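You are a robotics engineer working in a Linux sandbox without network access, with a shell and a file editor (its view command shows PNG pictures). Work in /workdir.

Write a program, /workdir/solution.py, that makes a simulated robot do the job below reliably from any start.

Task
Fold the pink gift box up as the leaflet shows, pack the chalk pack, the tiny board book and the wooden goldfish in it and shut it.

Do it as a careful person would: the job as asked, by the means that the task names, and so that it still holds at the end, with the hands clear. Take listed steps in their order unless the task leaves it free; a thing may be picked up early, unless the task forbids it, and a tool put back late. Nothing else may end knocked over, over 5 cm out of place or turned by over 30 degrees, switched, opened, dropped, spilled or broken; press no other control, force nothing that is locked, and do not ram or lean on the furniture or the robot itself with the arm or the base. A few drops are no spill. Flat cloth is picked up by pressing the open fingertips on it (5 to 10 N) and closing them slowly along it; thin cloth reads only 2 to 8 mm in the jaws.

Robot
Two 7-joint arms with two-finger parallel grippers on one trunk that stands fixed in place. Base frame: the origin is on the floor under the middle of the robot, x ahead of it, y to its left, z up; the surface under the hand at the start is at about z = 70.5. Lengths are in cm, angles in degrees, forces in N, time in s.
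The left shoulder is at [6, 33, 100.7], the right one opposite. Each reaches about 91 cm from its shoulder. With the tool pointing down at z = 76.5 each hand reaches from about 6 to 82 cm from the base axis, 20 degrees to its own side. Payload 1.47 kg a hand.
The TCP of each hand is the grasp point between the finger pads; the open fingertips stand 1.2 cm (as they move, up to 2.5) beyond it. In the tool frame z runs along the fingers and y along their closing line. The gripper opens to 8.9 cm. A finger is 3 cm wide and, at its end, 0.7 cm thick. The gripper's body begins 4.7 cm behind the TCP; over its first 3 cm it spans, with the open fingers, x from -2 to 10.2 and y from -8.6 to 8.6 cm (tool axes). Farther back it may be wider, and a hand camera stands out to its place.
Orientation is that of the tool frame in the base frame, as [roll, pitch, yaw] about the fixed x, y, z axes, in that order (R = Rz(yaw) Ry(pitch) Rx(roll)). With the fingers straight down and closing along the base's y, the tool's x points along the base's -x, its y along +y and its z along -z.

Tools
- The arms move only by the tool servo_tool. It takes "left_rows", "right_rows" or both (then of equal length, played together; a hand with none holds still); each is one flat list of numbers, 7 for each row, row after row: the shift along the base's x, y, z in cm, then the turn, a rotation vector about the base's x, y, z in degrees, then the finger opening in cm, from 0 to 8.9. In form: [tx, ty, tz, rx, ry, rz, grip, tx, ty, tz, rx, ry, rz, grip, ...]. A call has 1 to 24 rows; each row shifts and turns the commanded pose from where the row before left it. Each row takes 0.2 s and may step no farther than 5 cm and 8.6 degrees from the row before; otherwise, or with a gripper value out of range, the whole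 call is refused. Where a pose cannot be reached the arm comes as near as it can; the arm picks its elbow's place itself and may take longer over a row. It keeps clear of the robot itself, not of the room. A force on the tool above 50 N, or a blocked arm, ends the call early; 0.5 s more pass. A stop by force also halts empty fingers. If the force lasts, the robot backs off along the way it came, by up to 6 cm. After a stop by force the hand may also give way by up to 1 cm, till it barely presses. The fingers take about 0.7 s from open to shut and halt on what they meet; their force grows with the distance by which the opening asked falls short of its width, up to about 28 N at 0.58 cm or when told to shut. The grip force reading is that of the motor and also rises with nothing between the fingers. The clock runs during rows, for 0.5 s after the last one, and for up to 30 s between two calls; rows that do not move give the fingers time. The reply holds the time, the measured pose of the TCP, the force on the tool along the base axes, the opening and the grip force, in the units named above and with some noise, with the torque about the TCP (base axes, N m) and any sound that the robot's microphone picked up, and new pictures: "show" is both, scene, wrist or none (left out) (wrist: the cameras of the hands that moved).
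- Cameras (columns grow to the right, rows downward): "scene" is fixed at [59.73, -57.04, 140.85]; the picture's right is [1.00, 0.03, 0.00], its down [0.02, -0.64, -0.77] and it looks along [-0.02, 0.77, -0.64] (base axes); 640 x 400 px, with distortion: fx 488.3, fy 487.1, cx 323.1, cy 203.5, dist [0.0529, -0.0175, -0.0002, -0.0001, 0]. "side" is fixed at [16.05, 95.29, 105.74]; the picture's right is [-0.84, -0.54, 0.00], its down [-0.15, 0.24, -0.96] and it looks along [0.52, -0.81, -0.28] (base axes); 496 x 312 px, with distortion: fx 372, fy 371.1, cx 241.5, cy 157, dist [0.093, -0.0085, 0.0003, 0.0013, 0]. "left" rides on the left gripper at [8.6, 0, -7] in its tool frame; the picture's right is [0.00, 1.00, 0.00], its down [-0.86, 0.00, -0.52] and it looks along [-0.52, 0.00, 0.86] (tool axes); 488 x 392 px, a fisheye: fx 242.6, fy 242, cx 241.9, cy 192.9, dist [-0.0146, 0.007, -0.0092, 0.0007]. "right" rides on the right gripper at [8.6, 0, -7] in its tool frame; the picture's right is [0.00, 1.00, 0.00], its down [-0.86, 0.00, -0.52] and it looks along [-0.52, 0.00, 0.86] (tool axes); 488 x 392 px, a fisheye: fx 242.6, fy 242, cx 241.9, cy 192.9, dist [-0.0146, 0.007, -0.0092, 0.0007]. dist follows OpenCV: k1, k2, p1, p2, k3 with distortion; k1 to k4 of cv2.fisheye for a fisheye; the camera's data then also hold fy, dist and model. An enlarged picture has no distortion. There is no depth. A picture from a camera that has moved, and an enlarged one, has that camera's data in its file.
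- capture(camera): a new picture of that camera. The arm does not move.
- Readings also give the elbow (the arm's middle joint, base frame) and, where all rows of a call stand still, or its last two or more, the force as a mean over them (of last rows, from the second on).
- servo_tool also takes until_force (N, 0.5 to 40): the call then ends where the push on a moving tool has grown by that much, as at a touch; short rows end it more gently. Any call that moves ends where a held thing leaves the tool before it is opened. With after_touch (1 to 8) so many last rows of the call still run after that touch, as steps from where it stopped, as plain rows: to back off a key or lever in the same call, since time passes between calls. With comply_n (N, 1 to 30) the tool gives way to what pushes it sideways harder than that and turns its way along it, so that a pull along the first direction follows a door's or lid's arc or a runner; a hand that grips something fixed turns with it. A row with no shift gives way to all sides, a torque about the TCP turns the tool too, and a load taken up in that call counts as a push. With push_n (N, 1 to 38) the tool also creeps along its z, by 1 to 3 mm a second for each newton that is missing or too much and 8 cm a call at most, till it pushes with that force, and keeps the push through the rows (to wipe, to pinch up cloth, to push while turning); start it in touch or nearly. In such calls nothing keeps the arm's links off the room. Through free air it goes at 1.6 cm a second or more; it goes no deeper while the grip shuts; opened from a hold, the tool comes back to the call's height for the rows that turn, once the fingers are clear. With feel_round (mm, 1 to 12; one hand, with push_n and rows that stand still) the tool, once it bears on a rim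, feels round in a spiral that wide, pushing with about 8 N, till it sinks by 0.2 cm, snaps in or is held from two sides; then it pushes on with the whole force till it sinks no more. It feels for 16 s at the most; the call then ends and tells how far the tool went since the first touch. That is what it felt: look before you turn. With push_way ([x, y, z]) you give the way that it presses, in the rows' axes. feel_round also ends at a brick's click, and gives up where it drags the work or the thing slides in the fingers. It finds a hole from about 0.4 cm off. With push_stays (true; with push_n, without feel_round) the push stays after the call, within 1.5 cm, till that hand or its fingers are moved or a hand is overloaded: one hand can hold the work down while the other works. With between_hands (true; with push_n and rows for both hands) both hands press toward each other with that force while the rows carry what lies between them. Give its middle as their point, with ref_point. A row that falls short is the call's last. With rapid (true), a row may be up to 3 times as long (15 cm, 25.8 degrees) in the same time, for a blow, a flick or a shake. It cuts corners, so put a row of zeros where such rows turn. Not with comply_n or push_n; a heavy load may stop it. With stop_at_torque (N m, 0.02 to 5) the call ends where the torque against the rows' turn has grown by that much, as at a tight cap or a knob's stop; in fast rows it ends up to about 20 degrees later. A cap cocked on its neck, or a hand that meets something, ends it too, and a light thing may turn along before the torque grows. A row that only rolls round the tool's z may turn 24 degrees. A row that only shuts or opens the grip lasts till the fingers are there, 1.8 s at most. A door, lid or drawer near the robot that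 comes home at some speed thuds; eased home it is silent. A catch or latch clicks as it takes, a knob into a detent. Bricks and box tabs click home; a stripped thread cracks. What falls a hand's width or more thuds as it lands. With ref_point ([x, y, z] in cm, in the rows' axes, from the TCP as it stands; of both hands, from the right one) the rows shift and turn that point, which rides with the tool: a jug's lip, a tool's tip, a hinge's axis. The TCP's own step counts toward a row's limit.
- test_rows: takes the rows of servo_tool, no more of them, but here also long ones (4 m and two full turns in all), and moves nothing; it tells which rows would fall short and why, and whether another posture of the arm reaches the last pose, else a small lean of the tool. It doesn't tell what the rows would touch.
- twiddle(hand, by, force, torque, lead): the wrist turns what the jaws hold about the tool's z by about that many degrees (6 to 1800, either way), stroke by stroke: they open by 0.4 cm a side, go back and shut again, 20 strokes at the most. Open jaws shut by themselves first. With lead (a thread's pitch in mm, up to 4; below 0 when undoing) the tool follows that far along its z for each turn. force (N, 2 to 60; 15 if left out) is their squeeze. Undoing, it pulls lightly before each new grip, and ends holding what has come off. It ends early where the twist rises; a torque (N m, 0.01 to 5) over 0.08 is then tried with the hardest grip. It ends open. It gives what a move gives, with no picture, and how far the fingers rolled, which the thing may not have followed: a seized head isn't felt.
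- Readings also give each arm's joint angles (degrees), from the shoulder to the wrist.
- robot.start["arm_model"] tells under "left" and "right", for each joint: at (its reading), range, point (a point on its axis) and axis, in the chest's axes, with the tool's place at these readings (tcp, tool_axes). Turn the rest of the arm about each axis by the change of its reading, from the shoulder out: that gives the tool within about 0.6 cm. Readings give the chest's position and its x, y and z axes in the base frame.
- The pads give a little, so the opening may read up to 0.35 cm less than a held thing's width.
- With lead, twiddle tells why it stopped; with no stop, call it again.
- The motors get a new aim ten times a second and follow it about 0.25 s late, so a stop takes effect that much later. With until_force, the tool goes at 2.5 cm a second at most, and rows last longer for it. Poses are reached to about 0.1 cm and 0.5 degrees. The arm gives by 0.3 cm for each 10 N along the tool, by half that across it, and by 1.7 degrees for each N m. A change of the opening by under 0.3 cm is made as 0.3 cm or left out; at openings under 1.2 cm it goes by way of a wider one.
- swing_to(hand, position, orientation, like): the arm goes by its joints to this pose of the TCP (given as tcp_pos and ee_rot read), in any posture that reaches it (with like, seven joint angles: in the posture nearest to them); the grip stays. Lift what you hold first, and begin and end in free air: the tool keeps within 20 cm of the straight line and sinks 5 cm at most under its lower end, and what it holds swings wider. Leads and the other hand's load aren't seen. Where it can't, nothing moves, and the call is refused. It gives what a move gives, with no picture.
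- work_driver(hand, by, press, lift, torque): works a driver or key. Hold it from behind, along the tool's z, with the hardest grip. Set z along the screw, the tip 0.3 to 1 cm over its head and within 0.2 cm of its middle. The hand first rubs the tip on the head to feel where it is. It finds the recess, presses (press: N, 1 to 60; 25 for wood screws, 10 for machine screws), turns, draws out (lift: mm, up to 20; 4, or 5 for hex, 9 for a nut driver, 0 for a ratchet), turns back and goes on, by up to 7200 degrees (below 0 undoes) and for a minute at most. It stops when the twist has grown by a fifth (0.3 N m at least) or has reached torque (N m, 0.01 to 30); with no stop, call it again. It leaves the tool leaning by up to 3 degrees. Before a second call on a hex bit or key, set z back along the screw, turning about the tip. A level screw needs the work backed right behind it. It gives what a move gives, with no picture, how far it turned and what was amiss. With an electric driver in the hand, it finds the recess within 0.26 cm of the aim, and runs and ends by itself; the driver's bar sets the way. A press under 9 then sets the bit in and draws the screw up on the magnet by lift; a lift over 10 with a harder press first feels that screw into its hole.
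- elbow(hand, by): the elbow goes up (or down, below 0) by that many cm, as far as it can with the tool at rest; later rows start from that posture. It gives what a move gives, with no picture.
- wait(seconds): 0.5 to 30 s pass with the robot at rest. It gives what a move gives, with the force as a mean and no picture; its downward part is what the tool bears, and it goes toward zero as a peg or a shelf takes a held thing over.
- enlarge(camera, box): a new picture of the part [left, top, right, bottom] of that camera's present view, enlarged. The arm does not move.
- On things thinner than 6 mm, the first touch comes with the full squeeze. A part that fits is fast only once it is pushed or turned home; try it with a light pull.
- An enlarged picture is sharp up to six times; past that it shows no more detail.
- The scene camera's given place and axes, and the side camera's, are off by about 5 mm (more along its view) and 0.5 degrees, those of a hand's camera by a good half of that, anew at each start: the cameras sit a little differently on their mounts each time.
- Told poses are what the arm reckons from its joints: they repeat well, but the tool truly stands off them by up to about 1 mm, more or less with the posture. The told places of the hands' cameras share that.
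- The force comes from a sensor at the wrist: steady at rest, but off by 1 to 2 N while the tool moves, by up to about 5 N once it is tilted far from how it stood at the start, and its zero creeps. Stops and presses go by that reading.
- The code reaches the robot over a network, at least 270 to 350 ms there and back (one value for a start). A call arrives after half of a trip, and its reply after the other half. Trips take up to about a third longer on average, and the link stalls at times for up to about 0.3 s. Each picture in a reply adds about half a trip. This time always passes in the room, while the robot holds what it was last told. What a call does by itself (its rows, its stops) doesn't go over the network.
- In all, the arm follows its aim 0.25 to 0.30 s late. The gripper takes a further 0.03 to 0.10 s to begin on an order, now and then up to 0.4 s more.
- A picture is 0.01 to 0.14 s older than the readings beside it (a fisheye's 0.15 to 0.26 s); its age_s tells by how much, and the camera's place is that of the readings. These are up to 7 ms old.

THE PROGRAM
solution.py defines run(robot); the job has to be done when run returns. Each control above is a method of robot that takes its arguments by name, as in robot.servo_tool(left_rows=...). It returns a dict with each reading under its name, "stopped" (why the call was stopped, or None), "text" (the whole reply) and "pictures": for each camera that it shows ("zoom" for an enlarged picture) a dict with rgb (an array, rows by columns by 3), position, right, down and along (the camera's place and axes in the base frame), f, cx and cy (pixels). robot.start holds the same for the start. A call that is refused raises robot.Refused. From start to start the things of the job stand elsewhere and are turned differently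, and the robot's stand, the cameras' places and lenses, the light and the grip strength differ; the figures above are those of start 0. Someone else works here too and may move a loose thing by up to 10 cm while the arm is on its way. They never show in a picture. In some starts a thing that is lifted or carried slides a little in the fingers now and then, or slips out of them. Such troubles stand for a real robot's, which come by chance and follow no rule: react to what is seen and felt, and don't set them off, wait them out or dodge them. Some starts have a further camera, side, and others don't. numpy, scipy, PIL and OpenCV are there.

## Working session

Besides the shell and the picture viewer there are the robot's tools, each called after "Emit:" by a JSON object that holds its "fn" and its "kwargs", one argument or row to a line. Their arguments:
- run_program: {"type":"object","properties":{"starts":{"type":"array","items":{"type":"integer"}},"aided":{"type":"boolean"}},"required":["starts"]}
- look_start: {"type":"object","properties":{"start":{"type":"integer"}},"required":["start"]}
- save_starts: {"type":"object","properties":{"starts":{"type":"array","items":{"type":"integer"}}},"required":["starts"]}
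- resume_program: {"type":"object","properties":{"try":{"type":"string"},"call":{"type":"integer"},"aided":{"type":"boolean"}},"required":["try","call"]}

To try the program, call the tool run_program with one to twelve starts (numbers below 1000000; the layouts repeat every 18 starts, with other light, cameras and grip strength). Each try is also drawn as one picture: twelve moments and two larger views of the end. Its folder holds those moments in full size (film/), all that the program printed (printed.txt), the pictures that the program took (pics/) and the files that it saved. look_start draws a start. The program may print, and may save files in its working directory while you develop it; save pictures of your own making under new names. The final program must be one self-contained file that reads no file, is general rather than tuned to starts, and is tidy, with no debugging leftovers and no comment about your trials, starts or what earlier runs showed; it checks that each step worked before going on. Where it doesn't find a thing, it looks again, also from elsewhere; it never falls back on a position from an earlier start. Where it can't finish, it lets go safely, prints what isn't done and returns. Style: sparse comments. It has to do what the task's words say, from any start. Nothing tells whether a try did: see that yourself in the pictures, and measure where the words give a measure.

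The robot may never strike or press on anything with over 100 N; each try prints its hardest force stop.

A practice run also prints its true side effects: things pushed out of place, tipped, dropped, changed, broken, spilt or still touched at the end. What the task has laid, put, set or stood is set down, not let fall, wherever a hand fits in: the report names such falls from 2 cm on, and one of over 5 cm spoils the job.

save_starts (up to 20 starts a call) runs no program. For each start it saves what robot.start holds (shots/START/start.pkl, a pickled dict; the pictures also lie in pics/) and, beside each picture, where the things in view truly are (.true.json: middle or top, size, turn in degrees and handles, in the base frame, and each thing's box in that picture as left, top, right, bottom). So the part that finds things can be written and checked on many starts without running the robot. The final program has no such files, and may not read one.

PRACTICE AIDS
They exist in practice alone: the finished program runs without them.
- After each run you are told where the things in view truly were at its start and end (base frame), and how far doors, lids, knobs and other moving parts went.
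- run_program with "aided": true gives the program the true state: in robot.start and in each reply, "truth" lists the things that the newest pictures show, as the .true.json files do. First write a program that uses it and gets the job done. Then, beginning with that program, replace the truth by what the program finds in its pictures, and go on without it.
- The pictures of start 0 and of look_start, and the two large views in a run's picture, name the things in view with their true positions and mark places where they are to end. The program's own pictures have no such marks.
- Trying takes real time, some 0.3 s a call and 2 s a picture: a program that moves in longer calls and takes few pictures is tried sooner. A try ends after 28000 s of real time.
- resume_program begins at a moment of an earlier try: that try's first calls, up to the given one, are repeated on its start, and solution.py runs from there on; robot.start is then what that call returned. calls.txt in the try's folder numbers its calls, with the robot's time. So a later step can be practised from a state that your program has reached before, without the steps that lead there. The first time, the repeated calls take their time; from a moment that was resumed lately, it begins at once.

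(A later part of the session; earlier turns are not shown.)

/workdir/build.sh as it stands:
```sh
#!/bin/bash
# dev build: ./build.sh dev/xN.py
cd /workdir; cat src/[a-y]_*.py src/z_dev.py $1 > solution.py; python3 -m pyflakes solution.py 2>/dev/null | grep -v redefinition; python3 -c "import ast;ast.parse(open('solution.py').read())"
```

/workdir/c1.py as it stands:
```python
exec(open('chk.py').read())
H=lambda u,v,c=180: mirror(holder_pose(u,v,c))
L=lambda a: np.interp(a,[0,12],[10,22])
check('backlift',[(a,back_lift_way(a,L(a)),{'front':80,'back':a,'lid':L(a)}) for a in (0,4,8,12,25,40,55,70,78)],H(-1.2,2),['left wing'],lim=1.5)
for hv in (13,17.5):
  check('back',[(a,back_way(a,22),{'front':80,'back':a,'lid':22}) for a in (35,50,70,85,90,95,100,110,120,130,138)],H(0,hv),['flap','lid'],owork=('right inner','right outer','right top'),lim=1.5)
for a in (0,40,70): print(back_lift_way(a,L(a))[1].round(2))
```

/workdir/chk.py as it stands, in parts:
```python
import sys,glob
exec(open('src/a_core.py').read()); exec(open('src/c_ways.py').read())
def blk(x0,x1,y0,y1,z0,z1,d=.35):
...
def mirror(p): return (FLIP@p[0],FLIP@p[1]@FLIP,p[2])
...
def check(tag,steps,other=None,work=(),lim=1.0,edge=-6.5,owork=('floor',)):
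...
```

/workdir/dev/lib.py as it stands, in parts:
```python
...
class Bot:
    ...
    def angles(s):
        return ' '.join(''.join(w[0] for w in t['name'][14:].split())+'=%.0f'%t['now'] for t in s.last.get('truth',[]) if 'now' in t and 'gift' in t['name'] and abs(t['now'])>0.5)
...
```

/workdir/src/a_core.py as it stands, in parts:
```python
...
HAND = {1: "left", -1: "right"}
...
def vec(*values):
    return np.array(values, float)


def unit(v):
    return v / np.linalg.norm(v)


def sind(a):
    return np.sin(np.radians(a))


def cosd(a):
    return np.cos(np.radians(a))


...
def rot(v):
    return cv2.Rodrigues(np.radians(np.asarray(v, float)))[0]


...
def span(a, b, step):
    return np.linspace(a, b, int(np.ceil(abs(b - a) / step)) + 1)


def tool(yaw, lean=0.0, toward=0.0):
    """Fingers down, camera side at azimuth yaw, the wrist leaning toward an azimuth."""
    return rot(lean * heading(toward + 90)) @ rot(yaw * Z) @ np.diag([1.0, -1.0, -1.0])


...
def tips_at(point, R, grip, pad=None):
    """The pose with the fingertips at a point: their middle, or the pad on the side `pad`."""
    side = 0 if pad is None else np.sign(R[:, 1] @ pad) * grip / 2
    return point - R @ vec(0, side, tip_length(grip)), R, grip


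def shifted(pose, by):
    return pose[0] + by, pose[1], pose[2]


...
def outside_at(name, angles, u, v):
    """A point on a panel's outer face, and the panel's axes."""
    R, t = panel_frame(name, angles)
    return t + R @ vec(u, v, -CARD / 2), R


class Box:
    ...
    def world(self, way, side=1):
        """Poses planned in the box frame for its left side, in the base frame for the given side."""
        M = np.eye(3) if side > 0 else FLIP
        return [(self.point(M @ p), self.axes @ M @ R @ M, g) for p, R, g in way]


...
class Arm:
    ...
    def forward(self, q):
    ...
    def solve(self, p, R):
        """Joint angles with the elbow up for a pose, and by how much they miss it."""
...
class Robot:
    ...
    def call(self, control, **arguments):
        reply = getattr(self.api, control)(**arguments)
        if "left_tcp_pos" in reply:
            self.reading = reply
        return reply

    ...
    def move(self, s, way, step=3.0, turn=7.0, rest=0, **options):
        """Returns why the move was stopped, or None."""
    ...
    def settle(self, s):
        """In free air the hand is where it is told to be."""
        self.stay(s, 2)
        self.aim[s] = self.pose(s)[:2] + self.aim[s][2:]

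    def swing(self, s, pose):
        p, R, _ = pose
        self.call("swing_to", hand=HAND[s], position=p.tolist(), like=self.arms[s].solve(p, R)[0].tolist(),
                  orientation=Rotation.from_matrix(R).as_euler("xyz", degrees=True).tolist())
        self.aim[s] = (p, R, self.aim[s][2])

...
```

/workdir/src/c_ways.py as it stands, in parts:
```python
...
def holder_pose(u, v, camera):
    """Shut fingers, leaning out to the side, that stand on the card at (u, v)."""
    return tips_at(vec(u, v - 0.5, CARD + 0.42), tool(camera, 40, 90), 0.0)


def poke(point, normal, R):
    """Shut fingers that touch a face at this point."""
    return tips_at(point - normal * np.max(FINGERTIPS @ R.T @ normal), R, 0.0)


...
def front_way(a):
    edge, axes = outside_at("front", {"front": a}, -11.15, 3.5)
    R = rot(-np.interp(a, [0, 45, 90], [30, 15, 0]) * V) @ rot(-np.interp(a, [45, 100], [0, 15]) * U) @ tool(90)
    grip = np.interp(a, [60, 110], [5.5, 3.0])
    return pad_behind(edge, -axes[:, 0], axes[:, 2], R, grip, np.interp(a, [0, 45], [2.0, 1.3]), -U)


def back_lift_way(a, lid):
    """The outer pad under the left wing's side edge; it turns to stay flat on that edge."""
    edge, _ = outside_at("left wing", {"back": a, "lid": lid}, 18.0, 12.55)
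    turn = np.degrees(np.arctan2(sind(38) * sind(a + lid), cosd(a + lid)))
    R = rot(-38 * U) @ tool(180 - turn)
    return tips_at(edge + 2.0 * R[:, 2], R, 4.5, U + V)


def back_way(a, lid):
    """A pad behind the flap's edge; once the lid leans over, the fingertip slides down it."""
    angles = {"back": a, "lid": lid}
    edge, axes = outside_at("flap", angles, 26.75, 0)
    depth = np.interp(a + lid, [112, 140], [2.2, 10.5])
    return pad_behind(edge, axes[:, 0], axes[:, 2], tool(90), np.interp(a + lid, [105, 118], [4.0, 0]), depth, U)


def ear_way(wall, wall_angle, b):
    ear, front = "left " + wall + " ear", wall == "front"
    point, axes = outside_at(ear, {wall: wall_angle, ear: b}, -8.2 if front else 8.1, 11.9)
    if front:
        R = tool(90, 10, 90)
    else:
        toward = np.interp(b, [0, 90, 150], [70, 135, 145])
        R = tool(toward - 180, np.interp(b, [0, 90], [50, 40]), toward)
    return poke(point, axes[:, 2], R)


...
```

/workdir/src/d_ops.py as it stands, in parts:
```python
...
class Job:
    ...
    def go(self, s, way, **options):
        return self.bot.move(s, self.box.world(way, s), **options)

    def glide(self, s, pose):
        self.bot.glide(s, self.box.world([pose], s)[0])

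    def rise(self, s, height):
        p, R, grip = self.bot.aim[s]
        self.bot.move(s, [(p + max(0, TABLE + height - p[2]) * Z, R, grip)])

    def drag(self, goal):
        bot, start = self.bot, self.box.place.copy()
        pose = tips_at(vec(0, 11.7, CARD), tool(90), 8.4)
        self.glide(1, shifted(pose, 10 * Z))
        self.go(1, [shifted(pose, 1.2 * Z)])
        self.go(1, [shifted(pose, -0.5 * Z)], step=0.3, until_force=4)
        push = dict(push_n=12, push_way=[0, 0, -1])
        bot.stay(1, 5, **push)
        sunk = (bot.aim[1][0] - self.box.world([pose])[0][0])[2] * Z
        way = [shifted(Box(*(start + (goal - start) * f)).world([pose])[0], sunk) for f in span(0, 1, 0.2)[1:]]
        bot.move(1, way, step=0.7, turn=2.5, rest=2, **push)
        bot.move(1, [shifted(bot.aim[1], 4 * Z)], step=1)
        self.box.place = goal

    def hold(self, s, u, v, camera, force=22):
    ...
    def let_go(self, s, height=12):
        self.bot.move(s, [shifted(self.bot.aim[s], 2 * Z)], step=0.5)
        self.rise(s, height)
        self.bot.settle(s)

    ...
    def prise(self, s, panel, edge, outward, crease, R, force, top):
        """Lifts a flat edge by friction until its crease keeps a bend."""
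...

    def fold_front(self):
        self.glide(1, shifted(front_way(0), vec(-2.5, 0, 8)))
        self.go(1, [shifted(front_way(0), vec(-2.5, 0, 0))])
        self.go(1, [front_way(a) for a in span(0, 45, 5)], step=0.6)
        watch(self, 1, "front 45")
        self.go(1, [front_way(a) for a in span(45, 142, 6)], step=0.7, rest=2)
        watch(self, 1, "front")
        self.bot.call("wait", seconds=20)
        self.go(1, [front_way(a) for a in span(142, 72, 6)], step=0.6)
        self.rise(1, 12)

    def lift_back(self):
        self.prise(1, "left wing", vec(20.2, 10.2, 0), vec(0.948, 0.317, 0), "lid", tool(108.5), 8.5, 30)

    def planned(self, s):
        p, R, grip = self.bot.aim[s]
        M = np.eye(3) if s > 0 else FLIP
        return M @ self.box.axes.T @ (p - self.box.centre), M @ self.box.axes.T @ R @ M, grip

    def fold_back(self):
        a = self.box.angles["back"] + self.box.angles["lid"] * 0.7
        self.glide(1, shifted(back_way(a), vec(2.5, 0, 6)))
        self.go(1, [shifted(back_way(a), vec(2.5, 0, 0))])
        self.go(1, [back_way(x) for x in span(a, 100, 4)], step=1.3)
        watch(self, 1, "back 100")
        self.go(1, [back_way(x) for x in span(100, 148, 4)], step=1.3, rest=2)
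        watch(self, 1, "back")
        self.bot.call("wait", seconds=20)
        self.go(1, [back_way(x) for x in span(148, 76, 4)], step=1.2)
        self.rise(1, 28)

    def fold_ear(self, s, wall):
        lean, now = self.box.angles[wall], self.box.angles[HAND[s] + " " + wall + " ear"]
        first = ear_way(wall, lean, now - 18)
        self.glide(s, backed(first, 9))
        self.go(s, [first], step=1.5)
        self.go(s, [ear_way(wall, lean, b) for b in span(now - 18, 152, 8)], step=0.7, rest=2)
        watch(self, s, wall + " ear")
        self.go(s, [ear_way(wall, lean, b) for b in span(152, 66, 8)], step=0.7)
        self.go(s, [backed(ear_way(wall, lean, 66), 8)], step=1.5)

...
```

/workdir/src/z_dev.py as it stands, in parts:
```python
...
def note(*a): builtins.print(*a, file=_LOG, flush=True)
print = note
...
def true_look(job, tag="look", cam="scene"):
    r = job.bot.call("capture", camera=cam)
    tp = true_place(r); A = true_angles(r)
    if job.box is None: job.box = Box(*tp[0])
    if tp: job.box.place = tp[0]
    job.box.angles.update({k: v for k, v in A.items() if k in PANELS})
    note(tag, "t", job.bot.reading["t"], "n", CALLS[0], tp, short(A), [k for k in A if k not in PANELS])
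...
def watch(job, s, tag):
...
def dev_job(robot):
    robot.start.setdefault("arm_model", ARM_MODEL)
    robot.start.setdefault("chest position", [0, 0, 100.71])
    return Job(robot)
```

```bash
cd /workdir; python3 - <<'E'
s=open('src/c_ways.py').read()
s=s.replace("return tips_at(edge + 2.0 * R[:, 2], R, 4.5, U + V)","return tips_at(edge + min(2.0, (edge[2] - 0.55) / cosd(38)) * R[:, 2], R, 4.5, U + V)")
a=s.index('def back_way'); b=s.index('def ear_way')
s=s[:a]+'''def back_way(a, lid):
    """Shut fingers behind the flap's edge; once the lid leans over, they slide down it."""
    edge, axes = outside_at("flap", {"back": a, "lid": lid}, 26.75, 0)
    if a + lid < 90:
        return tips_at(edge + vec(1.6, 0, -2.4), tool(0), 0.0)
    return poke(edge - np.interp(a + lid, [112, 142], [2.2, 11]) * axes[:, 0], axes[:, 2], tool(0))


'''+s[b:]
open('src/c_ways.py','w').write(s)

s=open('src/d_ops.py').read()
a=s.index('    def fold_front'); b=s.index('    def planned')
s=s[:a]+'''    def fold_front(self):
        self.glide(-1, shifted(front_way(0), vec(-3, 0, 8)))
        self.go(-1, [shifted(front_way(0), vec(-3, 0, 0))])
        self.go(-1, [front_way(a) for a in span(0, 45, 5)], step=0.6)
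        watch(self, -1, "front 45")
        self.go(-1, [front_way(a) for a in span(45, 148, 6)], step=0.7, rest=2)
        watch(self, -1, "front")
        self.bot.call("wait", seconds=20)
        self.go(-1, [front_way(a) for a in span(148, 76, 6)], step=0.6)
        self.rise(-1, 12)

    def prise_lid(self):
        self.prise(1, "left wing", vec(20.2, 10.2, 0), vec(0.948, 0.317, 0), "lid", tool(108.5), 8.5, 51)

    def lift_back(self):
        rest = self.box.angles["lid"]
        way = [back_lift_way(a, np.interp(a, [0, 12], [rest, rest + 12])) for a in np.r_[span(0, 12, 3), span(16, 76, 4)]]
        outside = shifted(way[0], 2.5 * V)
        self.glide(1, shifted(outside, 6 * Z))
        self.go(1, [shifted(outside, 1.5 * Z)])
        self.bot.settle(1)
        self.go(1, [outside, way[0]], step=0.5)
        watch(self, 1, "under")
        self.go(1, way[:5], step=0.6)
        watch(self, 1, "back 12")
        self.go(1, way[5:12], step=1.0)
        watch(self, 1, "back 40")
        self.go(1, way[12:], step=1.0, rest=2)
        watch(self, 1, "back 76")
        self.go(1, way[:9:-1], step=1.0)
        self.go(1, [shifted(way[10], 5 * V)])

'''+s[b:]
a=s.index('    def fold_back'); b=s.index('    def fold_ear')
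s=s[:a]+'''    def fold_back(self):
        now, lid = self.box.angles["back"], self.box.angles["lid"]
        way = lambda a: back_way(a, np.interp(a, [now, 76], [lid, lid + 12]))
        self.glide(1, shifted(way(now), vec(3, 0, 6)))
        self.go(1, [shifted(way(now), vec(3, 0, 0))])
        self.go(1, [way(a) for a in span(now, 90, 4)], step=1.3)
        watch(self, 1, "back 90")
        self.go(1, [way(a) for a in span(90, 120, 3)], step=1.3)
        watch(self, 1, "back 120")
        self.go(1, [way(a) for a in span(120, 142, 3)], step=0.8, rest=2)
        watch(self, 1, "back")
        self.bot.call("wait", seconds=20)
        self.go(1, [way(a) for a in span(142, 62, 4)], step=1.2)
        self.rise(1, 28)

'''+s[b:]
s=s.replace("""        bot.move(1, [shifted(bot.aim[1], 4 * Z)], step=1)
        self.box.place = goal""","""        self.let_go(1)
        self.box.place = goal""")
s=s.replace("""        self.bot.move(s, [shifted(self.bot.aim[s], 2 * Z)], step=0.5)
        self.rise(s, height)""","""        self.bot.move(s, [shifted(self.bot.aim[s], 2 * Z)], step=0.5)
        self.rise(s, height)
        self.rise(s, height)""")
open('src/d_ops.py','w').write(s)
E
python3 c1.py | head -3
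cat > dev/x3.py <<'E'
def run(robot):
    job = dev_job(robot); bot = job.bot
    true_look(job)
    bot.swing(1, job.box.world([tips_at(vec(0, 11, 25), tool(90), 8.9)])[0])
    bot.swing(-1, job.box.world([shifted(holder_pose(2.8, 22, 0), 22 * Z)], -1)[0])
    goal = vec(42.2, 22, 0)
    for i in range(4):
        d = goal - job.box.place
        if abs(d[0]) < 0.7 and abs(d[1]) < 1.5 and abs(d[2]) < 3: break
        job.drag(job.box.place + d * [1.1, 1.1, 1.3]); true_look(job)
    job.hold(1, 2.8, 1.5, 0); true_look(job)
    job.fold_front(); true_look(job, "FRONT"); note(bot.reading["right_joint angles"])
    job.let_go(1, 18)
    job.glide(1, tips_at(vec(20, 10, 18), tool(108), 0))
    job.glide(-1, shifted(holder_pose(-1.2, 8, 180), 16 * Z))
    job.hold(-1, -1.2, 2, 180); true_look(job)
    job.prise_lid(); job.rise(1, 8); true_look(job, "PRISED")
    job.lift_back(); job.rise(1, 26); true_look(job, "BACKLIFT")
    job.let_go(-1, 12)
    job.hold(-1, 0, 14.2, 180); true_look(job)
    job.fold_back(); true_look(job, "BACK")
E
./build.sh dev/x3.py
```

```text
backlift | hands 12.5@55 | f+/table 0.1@0; other blackbox/right wing 0.7@78; f-/lid 0.8@4; other blackbox/lid 1.0@78; link/left wing 1.1@70
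back | hands 8.8@138 | other link/right wing 0.6@110; other f+/right back ear 0.7@138; other body/right wing 0.7@110; other f-/right back ear 0.9@138
back | hands 13.0@138 | 
```

Emit:
{"fn": "run_program", "kwargs": {
  "starts": [2],
  "aided": true
}}

```text
start 2: the program ran to its end; ended at 268 s after 120 calls; force stops 0; side effects: gift box right side is still touched; gift box right roll is still touched; picture: runs/023_start2/film.png
truly, at the start (base frame, cm): pink gift box middle [50.4, 26.2, 70.6], turned -85.0 degrees; chalk pack middle [53.6, -12.2, 71.9], turned -98.0 degrees; pink gift box inside top [50.8, 26.3, 70.8], turned -85.0 degrees; tiny board book middle [48.6, -22.7, 71.9], turned -81.0 degrees; wooden goldfish middle [44.8, -11.4, 71.9], turned -85.0 degrees; pink gift box right outer wall middle [51.3, 14.5, 70.6], turned to -0.0 degrees (shut 90.0, open 0.0); pink gift box front wall middle [42.1, 25.6, 70.6], turned to 0.0 degrees (shut 90.0, open 0.0); pink gift box right front ear middle [43.1, 14.7, 70.6], turned to -0.0 degrees (shut 90.0, open 0.0); pink gift box right wall top middle [51.6, 11.3, 70.6], turned to 0.0 degrees (shut 90.0, open 0.0); pink gift box back wall middle [58.7, 26.9, 70.6], turned to -0.0 degrees (shut 90.0, open 0.0); pink gift box right back ear middle [59.4, 16.0, 70.6], turned to 0.0 degrees (shut 90.0, open 0.0); pink gift box right inner wall middle [51.8, 8.1, 70.6], turned to 0.0 degrees (shut 90.0, open 0.0); wooden play tray middle [48.8, -18.2, 71.2], turned -93.0 degrees; pink gift box left outer wall middle [49.4, 37.9, 70.6], turned to -0.0 degrees (shut 90.0, open 0.0); pink gift box left front ear middle [41.4, 36.4, 70.6], turned to -0.0 degrees (shut 90.0, open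 0.0); pink gift box left back ear middle [57.6, 37.7, 70.6], turned to 0.0 degrees (shut 90.0, open 0.0)
truly, at the end (base frame, cm): pink gift box middle [42.4, 22.0, 70.6], turned -89.0 degrees; chalk pack middle [53.6, -12.2, 71.9], turned -98.0 degrees; pink gift box inside top [42.8, 22.0, 70.8], turned -89.0 degrees; tiny board book middle [48.6, -22.7, 71.9], turned -81.0 degrees; wooden goldfish middle [44.8, -11.4, 71.9], turned -85.0 degrees; pink gift box right wall top middle [42.6, 7.0, 70.6], turned to 0.2 degrees (shut 90.0, open 0.0); pink gift box right inner wall middle [42.6, 3.8, 70.7], turned to -0.0 degrees (shut 90.0, open 0.0); pink gift box right outer wall middle [42.5, 10.2, 70.6], turned to -0.0 degrees (shut 90.0, open 0.0); pink gift box right front ear middle [36.0, 11.0, 73.2], turned to -1.2 degrees (shut 90.0, open 0.0); pink gift box right back ear middle [50.1, 11.2, 72.4], turned to 0.0 degrees (shut 90.0, open 0.0); pink gift box tuck flap middle [51.3, 22.1, 87.2], turned to -10.2 degrees (shut 90.0, open 0.0); pink gift box right lid wing middle [51.8, 12.3, 79.5], turned to 0.0 degrees (shut 90.0, open 0.0); pink gift box front wall middle [35.8, 21.9, 73.3], turned to 66.8 degrees (shut 90.0, open 0.0); pink gift box back wall middle [50.1, 22.1, 72.5], turned to 38.2 degrees (shut 90.0, open 0.0); pink gift box lid middle [51.7, 22.1, 79.5], turned to 58.4 degrees (shut 90.0, open 0.0); left birch drawer middle [53.1, 14.4, 59.1], slid to 0.0 (shut 0.0, open 30.4)
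truly, parts that move: pink gift box right outer wall turns from 90 (shut) to 0 (open) degrees: -0 at the start, -0 to 0.2 on the way, -0 at the end; pink gift box front wall turns from 90 (shut) to 0 (open) degrees: 0 at the start, 0 to 139.6 on the way, 66.8 at the end; pink gift box right front ear turns from 90 (shut) to 0 (open) degrees: -0 at the start, -10 to -0 on the way, -1.2 at the end; pink gift box right wall top turns from 90 (shut) to 0 (open) degrees: 0 at the start, 0 to 0.2 on the way, 0.2 at the end; pink gift box back wall turns from 90 (shut) to 0 (open) degrees: -0 at the start, -0 to 90.1 on the way, 38.2 at the end; pink gift box right back ear turns from 90 (shut) to 0 (open) degrees: 0 at the start, 0 to 0 on the way, 0 at the end; pink gift box right inner wall turns from 90 (shut) to 0 (open) degrees: 0 at the start, 0 to 0 on the way, -0 at the end; pink gift box left outer wall turns from 90 (shut) to 0 (open) degrees: -0 at the start, -0 to -0 on the way, 0 at the end
```

```bash
cd /workdir; ./lg | cut -c1-220
```

```text
== runs/023_start2
look t 0.0 n 1 (array([50.4 , 26.2 ,  4.65]), 0, 70.6)  []
   stopped 9 stopped in row 4 (left hand): the held thing left the tool; the commanded pose is now the measured one
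look t 27.1 n 13 (array([43.6, 21.6,  4.2]), 0, 70.7)  []
   stopped 19 stopped in row 3 (left hand): the held thing left the tool; the commanded pose is now the measured one
look t 41.1 n 23 (array([42.6, 22. ,  0. ]), 0, 70.7)  []
hold [-6.36  1.09 20.68]
hold [-3.27  0.14 21.51]
hold [-1.97  0.32 21.79]
look t 57.9 n 32 (array([42.6, 22. ,  0. ]), 0, 70.6)  []
  front 45   err [-0.14 -0.14 -0.08] [-0.  0.  0.] F [-3.1 -0.5 -2.7] w 5.52 | front=42 | d [0.1 0.  0.3] tilt 0 n 37
  front      err [-0.24  0.14  0.42] [-0.  1.  0.] F [-6.4 -1.8  6.1] w 3.04 | front=139 lfe=-9 rfe=-9 | d [0.1 0.  0.1] tilt 0 n 39
FRONT t 102.1 n 43 (array([42.7 , 22.  ,  0.34]), 0, 70.6) front=83 lfe=-1 rfe=-1 []
[85.5, 33.2, -31.1, 104.0, 26.7, 39.7, 130.2]
hold [-3.55 -7.59 19.47]
hold [-1.62 -3.78 21.28]
hold [-0.42 -1.41 21.76]
look t 138.0 n 59 (array([42.6 , 22.2 ,  0.55]), 0, 70.6) front=83 lfe=-1 rfe=-1 []
table -0.045863986500212145
  edge       err [-0.58 -0.11  0.03] [ 0. -1.  0.] F [4.6 1.2 0.7] w 0.00 | front=83 lfe=-1 rfe=-1 | d [-0.1  0.   0.3] tilt 0 n 68
  prise 17   err [-0.59 -0.11  0.09] [ 0. -1.  1.] F [7.9 2.8 0.3] w 0.00 | back=6 front=83 lfe=-1 lw=4 lid=6 rfe=-1 | d [-0.1  0.   0.3] tilt 0 n 70
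  prise 34   err [-0.45 -0.09  0.18] [ 0. -1.  1.] F [8.9 2.4 1.6] w 0.00 | back=11 front=83 lfe=-1 lw=8 lid=13 rfe=-1 | d [-0.2  0.   0.6] tilt 0 n 72
  prise 51   err [-0.5  -0.05  0.26] [-0. -1.  1.] F [6.7 2.3 3. ] w 0.00 | back=5 front=83 lfe=-1 lw=11 lid=39 rfe=-1 | d [-0.2  0.   0.6] tilt 0 n 74
PRISED t 165.8 n 78 (array([42.4 , 22.2 ,  1.17]), 0, 70.6) front=83 lfe=-1 lw=1 lid=12 rfe=-1 []
  under      err [-0.   -0.02 -0.04] [-0. -0. -0.] F [ 0.4  0.2 -0.1] w 4.53 | front=83 lfe=-1 lw=1 lid=12 rfe=-1 | d [0. 0. 0.] tilt 0 n 83
  back 12    err [ 0.09  0.21 -0.07] [0. 0. 0.] F [ 1.7  3.6 -0.5] w 4.60 | back=6 front=83 lfe=-1 lw=12 lid=23 rfe=-1 | d [ 0.1  0.  -0.5] tilt 0 n 85
  back 40    err [ 0.02 -0.01 -0.03] [-0.  0.  0.] F [ 1.8  1.2 -0.9] w 4.55 | back=20 front=83 lfe=-1 lw=37 lid=33 rfe=-1 | d [ 0.1  0.  -0.5] tilt 0 n 87
  back 76    err [0.   0.02 0.04] [0. 0. 0.] F [2.  0.9 0.9] w 4.55 | back=58 front=83 lw=45 lid=38 rfe=-1 | d [ 0.1  0.  -0.5] tilt 0 n 89
BACKLIFT t 192.7 n 93 (array([42.5 , 22.2 ,  0.66]), 0, 70.6) back=25 front=83 lfe=-1 lid=18 rfe=-1 []
hold [-4.88 -5.92 19.99]
hold [-2.98 -3.16 21.38]
hold [-1.85 -2.58 22.2 ]
look t 212.5 n 106 (array([42.4 , 22.  ,  0.66]), 0, 70.6) back=24 front=83 lw=23 lid=18 rfe=-1 []
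  back 90    err [-0.15 -0.14 -0.  ] [0. 0. 0.] F [ 1.  -0.7  0.9] w 0.00 | back=85 flap=2 front=83 lw=23 lid=37 rfe=-1 | d [0. 0. 0.] tilt 0 n 111
  back 120   err [-0.22 -0.13 -0.07] [0. 0. 0.] F [-0.  -0.1  1.4] w 0.00 | back=68 flap=2 front=83 lw=23 lid=98 rfe=-1 | d [0. 0. 0.] tilt 0 n 113
  back       err [ 0.26 -0.14  0.92] [ 0. -1.  0.] F [-0.8  3.5 20.6] w 0.00 | back=86 flap=-21 front=79 lw=23 lid=97 rfe=-1 | d [0. 0. 0.] tilt 0 n 115
BACK t 267.5 n 120 (array([42.4 , 22.  ,  0.66]), 0, 70.6) back=38 flap=-10 front=67 lid=58 rfe=-1 []
```

```bash
cd /workdir; python3 - <<'E'
s=open('src/c_ways.py').read()
a=s.index('def back_way'); b=s.index('def ear_way')
s=s[:a]+'''def back_way(a, lid):
    """Shut fingers on the lid, so near its crease that only the back wall's crease gives."""
    total = a + lid
    point, axes = outside_at("lid", {"back": a, "lid": lid}, 12.8, np.interp(total, [65, 100], [8.5, 0]))
    R = tool(np.interp(total, [45, 100], [-25, 0]), np.interp(total, [45, 70, 100, 130], [52, 45, 27, 10]),
             np.interp(total, [45, 70, 100], [62, 55, 35]))
    return poke(point, axes[:, 2], R)


'''+s[b:]
open('src/c_ways.py','w').write(s)
E
cat > c1.py <<'E'
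exec(open('chk.py').read())
import pickle
H=lambda u,v,c=180: mirror(holder_pose(u,v,c))
for a in (20,30,40,50,60,70,82):
  check('back %d'%a,[(a,back_way(a,16),{'front':83,'back':a,'lid':16,'left wing':20})],H(-1.2,2),['lid'],lim=1.0)
check('back',[(a,back_way(a,16),{'front':83,'back':a,'lid':16,'left wing':20}) for a in (90,95,100,110,120,130,140)],H(0,14.2),['lid'],owork=('right inner','right outer','right top'),lim=1.5)
st=pickle.load(open('shots/2/start.pkl','rb')); A={s:Arm(st,n) for s,n in HAND.items()}
for x,y in((54,35),(52,25),(42,22)):
    print(x,y,[round(float(np.linalg.norm((lambda P:P[5]-P[0])(A[1].forward(A[1].solve(*Box(x,y,0).world([back_way(a,16)])[0][:2])[0])[2]))),1) for a in (20,30,45,60,80,100,120)])
E
python3 c1.py
```

```text
back 20 | hands 15.2@20 | link/left wing 0.0@20; body/left wing 0.0@20; f+/left wing 0.2@20
back 30 | hands 15.0@30 | link/left wing 0.0@30; body/left wing 0.0@30; f+/left wing 0.3@30; f-/left wing 1.0@30
back 40 | hands 14.8@40 | link/left wing 0.0@40; body/left wing 0.0@40; f+/left wing 0.4@40; f-/left wing 0.8@40
back 50 | hands 14.3@50 | link/left wing 0.1@50; body/left wing 0.2@50; f+/left wing 0.2@50; f-/left wing 0.6@50
back 60 | hands 11.6@60 | body/flap 0.1@60; body/lid 0.1@60; body/left wing 0.5@60; f-/left wing 0.6@60; f+/left wing 0.7@60; link/lid 0.9@60
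back 70 | hands 8.7@70 | blackbox/flap 0.0@70
back 82 | hands 5.6@82 | other blackbox/right wing 0.6@82; other blackbox/lid 0.8@82
back | hands 10.2@140 | f-/back 0.8@140; f+/back 0.8@140; other f+/right back ear 1.0@140
54 35 [64.5, 64.5, 64.5, 64.6, 60.5, 53.0, 46.8]
52 25 [64.8, 64.8, 64.6, 62.2, 57.5, 50.7, 44.9]
42 22 [56.3, 55.8, 54.6, 52.1, 47.6, 41.1, 35.5]
```

```bash
cd /workdir; python3 - <<'E'
s=open('src/c_ways.py').read()
a=s.index('    point, axes = outside_at("lid"'); b=s.index('def ear_way')
s=s[:a]+'''    point, axes = outside_at("lid", {"back": a, "lid": lid}, 12.8, np.interp(total, [60, 100], [8.5, 0]))
    toward = np.interp(total, [45, 70, 100], [52, 47, 30])
    R = tool(np.interp(total, [45, 100], [-35, 0]), np.interp(total, [45, 70, 100, 130], [62, 54, 32, 10]), toward)
    return poke(point, axes[:, 2], R)


'''+s[b:]
open('src/c_ways.py','w').write(s)
E
python3 c1.py
```

```text
back 20 | hands 15.4@20 | link/left wing 0.0@20; body/left wing 0.0@20; f+/left wing 0.4@20; link/table 0.4@20; body/table 0.6@20; f-/table 0.9@20
back 30 | hands 15.2@30 | link/left wing 0.0@30; body/left wing 0.1@30; f+/left wing 0.4@30
back 40 | hands 15.1@40 | link/left wing 0.3@40; body/left wing 0.4@40; f+/left wing 0.5@40; f-/left wing 0.9@40
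back 50 | hands 13.7@50 | f+/left wing 0.1@50; f-/left wing 0.3@50; body/left wing 0.7@50; link/left wing 0.9@50; link/lid 1.0@50
back 60 | hands 11.1@60 | 
back 70 | hands 8.5@70 | 
back 82 | hands 5.6@82 | other blackbox/right wing 0.6@82; other blackbox/lid 0.8@82
back | hands 10.1@140 | f-/back 0.8@140; f+/back 0.8@140; other f+/right back ear 1.0@140
54 35 [64.5, 64.5, 64.6, 64.6, 63.3, 54.4, 47.0]
52 25 [64.6, 64.7, 64.7, 64.8, 60.3, 52.1, 45.1]
42 22 [62.0, 61.3, 59.5, 56.2, 50.4, 42.5, 35.8]
```

```bash
cd /workdir; python3 - <<'E'
s=open('src/c_ways.py').read()
a=s.index('def back_lift_way'); b=s.index('def ear_way')
s=s[:a]+'''def back_lift_way(a, lid):
    """The outer pad under the left wing's side edge; it slides in to the creases as the wall rises."""
    edge, axes = outside_at("left wing", {"back": a, "lid": lid}, np.interp(a, [10, 50], [18.0, 16.8]), 12.55)
    normal = axes[:, 2]
    z = tool(0, 42, np.interp(a + lid, [20, 60, 75, 98], [90, 68, 68, 84]))[:, 2]
    x = unit(np.cross(z, normal))
    depth = min(5.6, (edge[2] - 0.6) / -z[2])
    tip = edge + depth * (z - max(0, z @ normal) * normal)
    return tips_at(tip, np.c_[x, np.cross(z, x), z], 5.5, -normal)


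def back_way(a, lid):
    """Shut fingers on the lid, so near its crease that only the back wall's crease gives."""
    total = a + lid
    point, axes = outside_at("lid", {"back": a, "lid": lid}, 12.8, np.interp(total, [78, 115], [8.8, 0]))
    R = tool(np.interp(total, [70, 110], [-20, 0]), np.interp(total, [75, 115, 135], [45, 20, 10]),
             np.interp(total, [75, 115], [66, 45]))
    return poke(point + min(0, 6 * R[:, 2] @ axes[:, 2]) * axes[:, 2], axes[:, 2], R)


'''+s[b:]
open('src/c_ways.py','w').write(s)
E
cat > c1.py <<'E'
exec(open('chk.py').read())
import pickle
H=lambda u,v,c=180: mirror(holder_pose(u,v,c))
L=lambda a: np.interp(a,[0,12,35,60],[11,23,25,17])
for a in (0,4,8,12,20,30,40,55,70,80):
  check('lift %d'%a,[(a,back_lift_way(a,L(a)),{'front':80,'back':a,'lid':L(a),'left wing':min(a,20)})],H(-1.2,2),['left wing'],lim=1.0)
for a in (35,45,55,65,75,85,95,110,125,140):
  check('back %d'%a,[(a,back_way(a,16),{'front':83,'back':a,'lid':16,'left wing':15})],H(0,14.2),['lid'],owork=('right inner','right outer','right top'),lim=1.0)
st=pickle.load(open('shots/2/start.pkl','rb')); A={s:Arm(st,n) for s,n in HAND.items()}
for x,y in((54,35),(52,25),(52,33),(42,22)):
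    m=lambda p: round(float(A[1].solve(*Box(x,y,0).world([p])[0][:2])[1]),1)
    print(x,y,[m(back_way(a,16)) for a in (35,45,60,80,100,120)],[m(back_lift_way(a,L(a))) for a in (0,8,20,35,50,80)],m(tips_at(vec(21.5,10.6,0),tool(108.5),0)))
E
python3 c1.py
```

```text
lift 0 | hands 17.3@0 | f+/table -0.1@0
lift 4 | hands 15.8@4 | f+/table -0.2@4; link/left wing 0.7@4
lift 8 | hands 14.4@8 | f+/table -0.3@8; link/left wing 0.0@8
lift 12 | hands 13.2@12 | link/left wing 0.0@12; f+/table 0.0@12; body/left wing 0.0@12
lift 20 | hands 12.8@20 | link/left wing 0.0@20; body/left wing 0.0@20
lift 30 | hands 11.8@30 | link/left wing 0.0@30; body/left wing 0.0@30
lift 40 | hands 11.1@40 | link/left wing 0.0@40; body/left wing 0.0@40; f+/lid 0.6@40
lift 55 | hands 10.7@55 | body/left wing 0.0@55; link/left wing 0.0@55; f+/lid 0.2@55; f+/left back ear 0.8@55
lift 70 | hands 10.5@70 | body/left wing 0.0@70; f+/lid 0.1@70; link/left wing 0.5@70; f+/left back ear 0.9@70
lift 80 | hands 10.5@80 | f+/lid 0.0@80; body/left wing 0.1@80; link/left wing 0.7@80; other blackbox/right wing 0.9@80
back 35 | hands 24.7@35 | link/left wing 0.0@35; body/left wing 0.0@35
back 45 | hands 24.4@45 | link/left wing 0.0@45; body/left wing 0.0@45; f+/left wing 0.9@45
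back 55 | hands 24.1@55 | link/left wing 0.0@55; body/left wing 0.0@55; f+/left wing 0.3@55; f-/left wing 0.7@55
back 65 | hands 23.2@65 | f+/left wing 0.1@65; f-/left wing 0.4@65; body/left wing 0.7@65; link/left wing 1.0@65
back 75 | hands 20.5@75 | f-/left wing 0.7@75; f+/left wing 0.9@75
back 85 | hands 17.6@85 | 
back 95 | hands 14.7@95 | 
back 110 | hands 12.3@110 | 
back 125 | hands 11.1@125 | 
back 140 | hands 10.4@140 | f-/back 0.8@140; f+/back 0.9@140
54 35 [3.6, 2.6, 0.7, 0.0, 0.0, 0.0] [0.0, 0.0, 0.0, 0.0, 0.0, 0.0] 0.0
52 25 [0.0, 0.0, 0.0, 0.0, 0.0, 0.0] [0.0, 0.0, 0.0, 0.0, 0.0, 0.0] 0.0
52 33 [1.3, 0.0, 0.0, 0.0, 0.0, 0.0] [0.0, 0.0, 0.0, 0.0, 0.0, 0.0] 0.0
42 22 [0.0, 0.0, 0.0, 0.0, 0.0, 0.0] [0.0, 0.0, 0.0, 0.0, 0.0, 0.0] 0.0
```

```bash
cd /workdir; python3 - <<'E'
s=open('src/c_ways.py').read()
a=s.index('def back_lift_way'); b=s.index('def ear_way')
s=s[:a]+'''def back_lift_way(a, lid):
    """The outer pad under the left wing's side edge; it turns to stay flat on that edge."""
    edge, _ = outside_at("left wing", {"back": a, "lid": lid}, np.interp(a, [8, 30], [18.0, 16.6]), 12.55)
    turn = np.degrees(np.arctan2(sind(38) * sind(a + lid), cosd(a + lid)))
    R = rot(-38 * U) @ tool(180 - turn)
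    return tips_at(edge + min(2.6, (edge[2] - 0.55) / cosd(38)) * R[:, 2], R, 4.5, U + V)


def back_way(a, lid):
    """Shut fingers behind the flap's edge; past upright they slide down to the weaker lid's crease."""
    angles = {"back": a, "lid": lid}
    R = tool(0, np.interp(a, [58, 80, 100, 130], [0, 18, 18, 8]), 0)
    if a + lid < 90:
        return tips_at(outside_at("lid", angles, 26.75, -2)[0] + vec(1.6, 0, -2.4), R, 0.0)
    point, axes = outside_at("lid", angles, np.interp(a, [72, 96], [24.5, 13]), -2)
    return poke(point, axes[:, 2], R)


'''+s[b:]
open('src/c_ways.py','w').write(s)
s=open('src/d_ops.py').read()
a=s.index('    def fold_back'); b=s.index('    def fold_ear')
s=s[:a]+'''    def fold_back(self):
        now, lid = self.box.angles["back"], self.box.angles["lid"]
        way = lambda a: back_way(a, np.interp(a, [now, 72, 96], [lid, lid + 14, lid + 2]))
        self.glide(1, shifted(way(now), vec(3, 0, 6)))
        self.go(1, [shifted(way(now), vec(3, 0, 0))])
        self.go(1, [way(a) for a in span(now, 72, 4)], step=1.3)
        watch(self, 1, "back 72")
        self.go(1, [way(a) for a in span(72, 96, 3)], step=1.3)
        watch(self, 1, "back 96")
        self.go(1, [way(a) for a in span(96, 120, 4)], step=0.8)
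        watch(self, 1, "back 120")
        self.go(1, [way(a) for a in span(120, 141, 4)], step=0.6, rest=2)
        watch(self, 1, "back")
        self.bot.call("wait", seconds=20)
        self.go(1, [way(a) for a in span(141, 96, 5)], step=0.6)
        self.go(1, [shifted(way(96), vec(6, 0, 1))], step=0.7)
        self.rise(1, 28)

'''+s[b:]
open('src/d_ops.py','w').write(s)
E
cat > c1.py <<'E'
exec(open('chk.py').read())
H=lambda u,v,c=180: mirror(holder_pose(u,v,c))
L=lambda a: np.interp(a,[25,72,96],[18,32,20])
for a in (55,65,72,78,85,90,96,110,125,140):
  check('back %d'%a,[(a,back_way(a,L(a)),{'front':83,'back':a,'lid':L(a),'left wing':15})],H(0,14.2),['lid','flap'],owork=('right inner','right outer','right top'),lim=1.0)
E
python3 c1.py
cat > dev/x4.py <<'E'
def run(robot):
    job = dev_job(robot); bot = job.bot
    true_look(job)
    job.lift_back(); job.rise(1, 26); true_look(job, "BACKLIFT")
    job.let_go(-1, 12)
    job.hold(-1, 0, 14.2, 180, 26); true_look(job)
    job.fold_back(); true_look(job, "BACK")
    job.let_go(-1, 16)
    job.glide(-1, shifted(holder_pose(-1.2, 4, 180), 12 * Z))
    job.hold(-1, -1.2, 4, 180); true_look(job)
    job.fold_ear(1, "back"); job.rise(1, 16); true_look(job, "BEAR")
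    job.fold_ear(1, "front"); job.rise(1, 16); true_look(job, "FEAR")
    job.prise(1, "left inner", vec(0, 20.82, 0), V, "left inner", tool(180), 8.5, 48); job.rise(1, 8); true_look(job, "PRISED")
E
./build.sh dev/x4.py; sed -n 76,80p runs/023_start2/calls.txt | cut -c1-150
```

```text
back 55 | hands 17.2@55 | 
back 65 | hands 15.9@65 | 
back 72 | hands 15.4@72 | 
back 78 | hands 13.8@78 | 
back 85 | hands 12.2@85 | 
back 90 | hands 11.5@90 | 
back 96 | hands 10.0@96 | 
back 110 | hands 9.0@110 | 
back 125 | hands 8.2@125 | 
back 140 | hands 7.5@140 | f+/back 0.8@140; f-/back 0.8@140
76 164.8 s servo_tool
77 165.8 s servo_tool
78 166.1 s capture
79 170.1 s servo_tool
80 171.3 s servo_tool
```

Emit:
{"fn": "resume_program", "kwargs": {
  "try": "023_start2",
  "call": 78,
  "aided": true
}}

```text
start 2: the program ran to its end; ended at 363 s after 96 calls; force stops 2, the hardest at 56 N; side effects: gift box is still touched; picture: runs/024_start2/film.png
truly, at the start (base frame, cm): pink gift box middle [50.4, 26.2, 70.6], turned -85.0 degrees; chalk pack middle [53.6, -12.2, 71.9], turned -98.0 degrees; pink gift box inside top [50.8, 26.3, 70.8], turned -85.0 degrees; tiny board book middle [48.6, -22.7, 71.9], turned -81.0 degrees; wooden goldfish middle [44.8, -11.4, 71.9], turned -85.0 degrees; pink gift box right outer wall middle [51.3, 14.5, 70.6], turned to -0.0 degrees (shut 90.0, open 0.0); pink gift box front wall middle [42.1, 25.6, 70.6], turned to 0.0 degrees (shut 90.0, open 0.0); pink gift box right front ear middle [43.1, 14.7, 70.6], turned to -0.0 degrees (shut 90.0, open 0.0); pink gift box right wall top middle [51.6, 11.3, 70.6], turned to 0.0 degrees (shut 90.0, open 0.0); pink gift box back wall middle [58.7, 26.9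, 70.6], turned to -0.0 degrees (shut 90.0, open 0.0); pink gift box right back ear middle [59.4, 16.0, 70.6], turned to 0.0 degrees (shut 90.0, open 0.0); pink gift box right inner wall middle [51.8, 8.1, 70.6], turned to 0.0 degrees (shut 90.0, open 0.0); wooden play tray middle [48.8, -18.2, 71.2], turned -93.0 degrees; pink gift box left outer wall middle [49.4, 37.9, 70.6], turned to -0.0 degrees (shut 90.0, open 0.0); pink gift box left front ear middle [41.4, 36.4, 70.6], turned to -0.0 degrees (shut 90.0, open 0.0); pink gift box left back ear middle [57.6, 37.7, 70.6], turned to 0.0 degrees (shut 90.0, open 0.0)
truly, at the end (base frame, cm): pink gift box middle [39.6, 13.7, 70.6], turned -97.0 degrees; chalk pack middle [53.1, -14.3, 71.9], turned -92.0 degrees; pink gift box inside top [40.0, 13.7, 70.8], turned -97.0 degrees; tiny board book middle [49.1, -25.3, 71.9], turned -75.0 degrees; wooden goldfish middle [44.2, -14.4, 71.9], turned -79.0 degrees; pink gift box back wall middle [47.5, 12.8, 72.1], turned to 29.1 degrees (shut 90.0, open 0.0); pink gift box front wall middle [33.9, 14.4, 73.5], turned to 83.1 degrees (shut 90.0, open 0.0); pink gift box left outer wall middle [41.0, 25.4, 70.7], turned to 0.2 degrees (shut 90.0, open 0.0); pink gift box left inner wall middle [41.8, 31.7, 70.7], turned to 0.4 degrees (shut 90.0, open 0.0); pink gift box left back ear middle [48.7, 23.6, 72.0], turned to 0.6 degrees (shut 90.0, open 0.0); pink gift box left front ear middle [35.3, 25.2, 73.4], turned to 1.5 degrees (shut 90.0, open 0.0); pink gift box left wall top middle [41.4, 28.6, 70.7], turned to 0.2 degrees (shut 90.0, open 0.0); pink gift box lid middle [50.1, 12.4, 78.7], turned to 59.4 degrees (shut 90.0, open 0.0); pink gift box left lid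 wing middle [50.3, 22.1, 78.8], turned to 27.7 degrees (shut 90.0, open 0.0); pink gift box right outer wall middle [38.2, 2.1, 70.7], turned to 0.2 degrees (shut 90.0, open 0.0); pink gift box right back ear middle [46.0, 2.0, 72.0], turned to 0.0 degrees (shut 90.0, open 0.0)
truly, parts that move: pink gift box right outer wall turns from 90 (shut) to 0 (open) degrees: -0 at the start, -0 to 0.2 on the way, 0.2 at the end; pink gift box front wall turns from 90 (shut) to 0 (open) degrees: 0 at the start, 0 to 139.6 on the way, 83.1 at the end; pink gift box right front ear turns from 90 (shut) to 0 (open) degrees: -0 at the start, -10 to -0 on the way, -1.1 at the end; pink gift box right wall top turns from 90 (shut) to 0 (open) degrees: 0 at the start, 0 to 0.2 on the way, 0.1 at the end; pink gift box back wall turns from 90 (shut) to 0 (open) degrees: -0 at the start, -0 to 58.1 on the way, 29.1 at the end; pink gift box right back ear turns from 90 (shut) to 0 (open) degrees: 0 at the start, 0 to 0 on the way, 0 at the end; pink gift box right inner wall turns from 90 (shut) to 0 (open) degrees: 0 at the start, 0 to 0 on the way, 0 at the end; pink gift box left outer wall turns from 90 (shut) to 0 (open) degrees: -0 at the start, -0 to 2.7 on the way, 0.2 at the end
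```

```bash
cd /workdir; ./lg | cut -c1-220
```

```text
== runs/024_start2
look t 166.1 n 1 (array([42.4 , 22.2 ,  1.17]), 0, 70.6) front=83 lfe=-1 lw=1 lid=12 rfe=-1 []
  under      err [ 0.04  0.05 -0.03] [-0.  0.  0.] F [ 0.2 -0.  -0.1] w 4.53 | front=83 lfe=-1 lw=1 lid=12 rfe=-1 | d [0. 0. 0.] tilt 0 n 6
  back 12    err [ 0.12  0.22 -0.1 ] [0. 0. 0.] F [ 2.2  2.7 -0.4] w 4.60 | back=5 front=83 lfe=-1 lw=11 lid=24 rfe=-1 | d [ 0.1  0.  -0.5] tilt 0 n 8
  back 40    err [-0.    0.02 -0.06] [ 0. -0.  0.] F [ 2.5  0.5 -1.7] w 4.55 | back=16 front=83 lw=39 lid=34 rfe=-1 | d [ 0.1  0.  -0.5] tilt 0 n 10
  back 76    err [ 0.03 -0.   -0.13] [-0. -0.  0.] F [ 0.4 -0.1 -0.1] w 4.53 | back=5 front=83 lfe=-1 rfe=-1 | d [ 0.1  0.  -0.5] tilt 0 n 12
BACKLIFT t 191.5 n 16 (array([42.5 , 22.2 ,  0.66]), 0, 70.6) back=5 front=83 lfe=-1 lid=11 rfe=-1 []
hold [-5.51 -6.95 23.31]
hold [-3.14 -3.83 25.37]
hold [-1.46 -1.17 25.67]
look t 211.9 n 29 (array([42.3 , 22.  ,  0.66]), 0, 70.7) back=5 front=83 lw=27 lid=12 rfe=-1 []
  back 72    err [ 0.05  0.02 -0.1 ] [ 0. -0.  0.] F [ 1.   0.2 -0.1] w 0.00 | back=54 flap=4 front=83 lw=27 lid=48 rfe=-1 | d [0. 0. 0.] tilt 0 n 34
  back 96    err [ 0.06 -0.   -0.09] [ 0. -0.  0.] F [0.5 0.7 2.1] w 0.00 | back=31 flap=1 front=83 lw=27 lid=110 rfe=-1 | d [0. 0. 0.] tilt 0 n 36
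  back 120   err [ 0.04  0.03 -0.03] [-0. -0. -0.] F [1.2 0.1 1. ] w 0.00 | back=46 flap=1 front=83 lw=27 lid=116 rfe=-1 | d [0. 0. 0.] tilt 0 n 38
  back       err [ 0.49 -0.01  0.47] [ 0. -1.  0.] F [3.7 1.4 9.3] w 0.00 | back=58 flap=-10 front=81 lw=22 lid=121 rfe=-1 | d [0. 0. 0.] tilt 0 n 40
BACK t 268.9 n 45 (array([42.3 , 22.  ,  0.66]), 0, 70.7) back=31 flap=-1 front=79 lid=73 rfe=-1 []
hold [-3.77 -6.52 19.44]
hold [-1.94 -3.59 21.32]
hold [-2.08 -2.21 21.64]
look t 291.0 n 59 (array([42.3 , 21.8 ,  0.98]), 0, 70.6) back=31 flap=-1 front=79 lfe=-1 lid=73 rfe=-1 []
   ! 62 ['stops so far: 1, the hardest at 56 N']
   stopped 62 stopped in row 6 (left hand): the force on the tool passed its limit at 56 N (the readings are from after the stop); the
   ! 63 ['stops so far: 2, the hardest at 56 N']
   stopped 63 stopped in row 6 (left hand): the force on the tool passed its limit at 53 N (the readings are from after the stop); the
  back ear   err [0. 0. 0.] [0. 0. 0.] F [-1.9  1.4  6.2] w 0.00 | back=31 front=79 lw=22 rfe=-1 | d [ 0.1  0.1 -0.3] tilt 0 n 64
   ! 65 ['stops so far: 2, the hardest at 56 N']
   ! 66 ['stops so far: 2, the hardest at 56 N']
   ! 67 ['stops so far: 2, the hardest at 56 N']
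   ! 68 ['stops so far: 2, the hardest at 56 N']
BEAR t 314.4 n 69 (array([38.4 , 15.7 ,  3.21]), 0, 70.6) back=31 front=79 lbe=1 lfe=-1 lw=28 lid=58 []
   ! 70 ['stops so far: 2, the hardest at 56 N']
   ! 71 ['stops so far: 2, the hardest at 56 N']
   ! 72 ['stops so far: 2, the hardest at 56 N']
   ! 73 ['stops so far: 2, the hardest at 56 N']
   ! 74 ['stops so far: 2, the hardest at 56 N']
  front ear  err [-0.12  0.08  0.05] [ 0.  0. -0.] F [-1.2  0.   0.4] w 0.00 | back=30 front=111 lbe=1 lfe=2 lt=1 lw=28 lid=59 rfe=-1 | d [ 1.3  0.3 -6.5] tilt 0 n 75
   ! 76 ['stops so far: 2, the hardest at 56 N']
   ! 77 ['stops so far: 2, the hardest at 56 N']
   ! 78 ['stops so far: 2, the hardest at 56 N']
FEAR t 338.4 n 79 (array([40.1 , 16.2 , -6.53]), 0, 70.6) back=29 front=83 lbe=1 lfe=2 lt=1 lw=28 lid=59 rfe=-1 []
   ! 80 ['stops so far: 2, the hardest at 56 N']
   ! 81 ['stops so far: 2, the hardest at 56 N']
   ! 82 ['stops so far: 2, the hardest at 56 N']
   ! 83 ['stops so far: 2, the hardest at 56 N']
   ! 84 ['stops so far: 2, the hardest at 56 N']
table -0.025863986500216568
   ! 85 ['stops so far: 2, the hardest at 56 N']
   ! 86 ['stops so far: 2, the hardest at 56 N']
   ! 87 ['stops so far: 2, the hardest at 56 N']
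  edge       err [-0.01 -1.04  0.03] [0. 0. 0.] F [0.  2.4 0.3] w 0.00 | back=29 front=83 lbe=1 lfe=2 lt=1 lw=28 lid=59 | d [-0.1 -0.7  0.1] tilt 0 n 88
   ! 89 ['stops so far: 2, the hardest at 56 N']
  prise 16   err [-0.03 -1.99 -0.19] [0. 0. 0.] F [-0.4  2.1 -0.2] w 0.00 | back=29 front=83 lbe=1 lfe=2 li=4 lo=3 lt=4 lw=28 lid=59 | d [-0.3 -1.7 -0.2] tilt 0 n 90
   ! 91 ['stops so far: 2, the hardest at 56 N']
  prise 32   err [-0.04 -3.04 -0.62] [0. 0. 0.] F [-0.1  0.1  0. ] w 0.00 | back=29 front=83 lbe=1 lfe=2 lw=28 lid=59 | d [-0.5 -2.5 -0.2] tilt 0 n 92
   ! 93 ['stops so far: 2, the hardest at 56 N']
   ! 94 ['stops so far: 2, the hardest at 56 N']
   ! 95 ['stops so far: 2, the hardest at 56 N']
PRISED t 362.0 n 96 (array([39.6 , 13.7 , -7.07]), 0, 70.6) back=29 front=83 lbe=1 lfe=2 lw=28 lid=59 []
```

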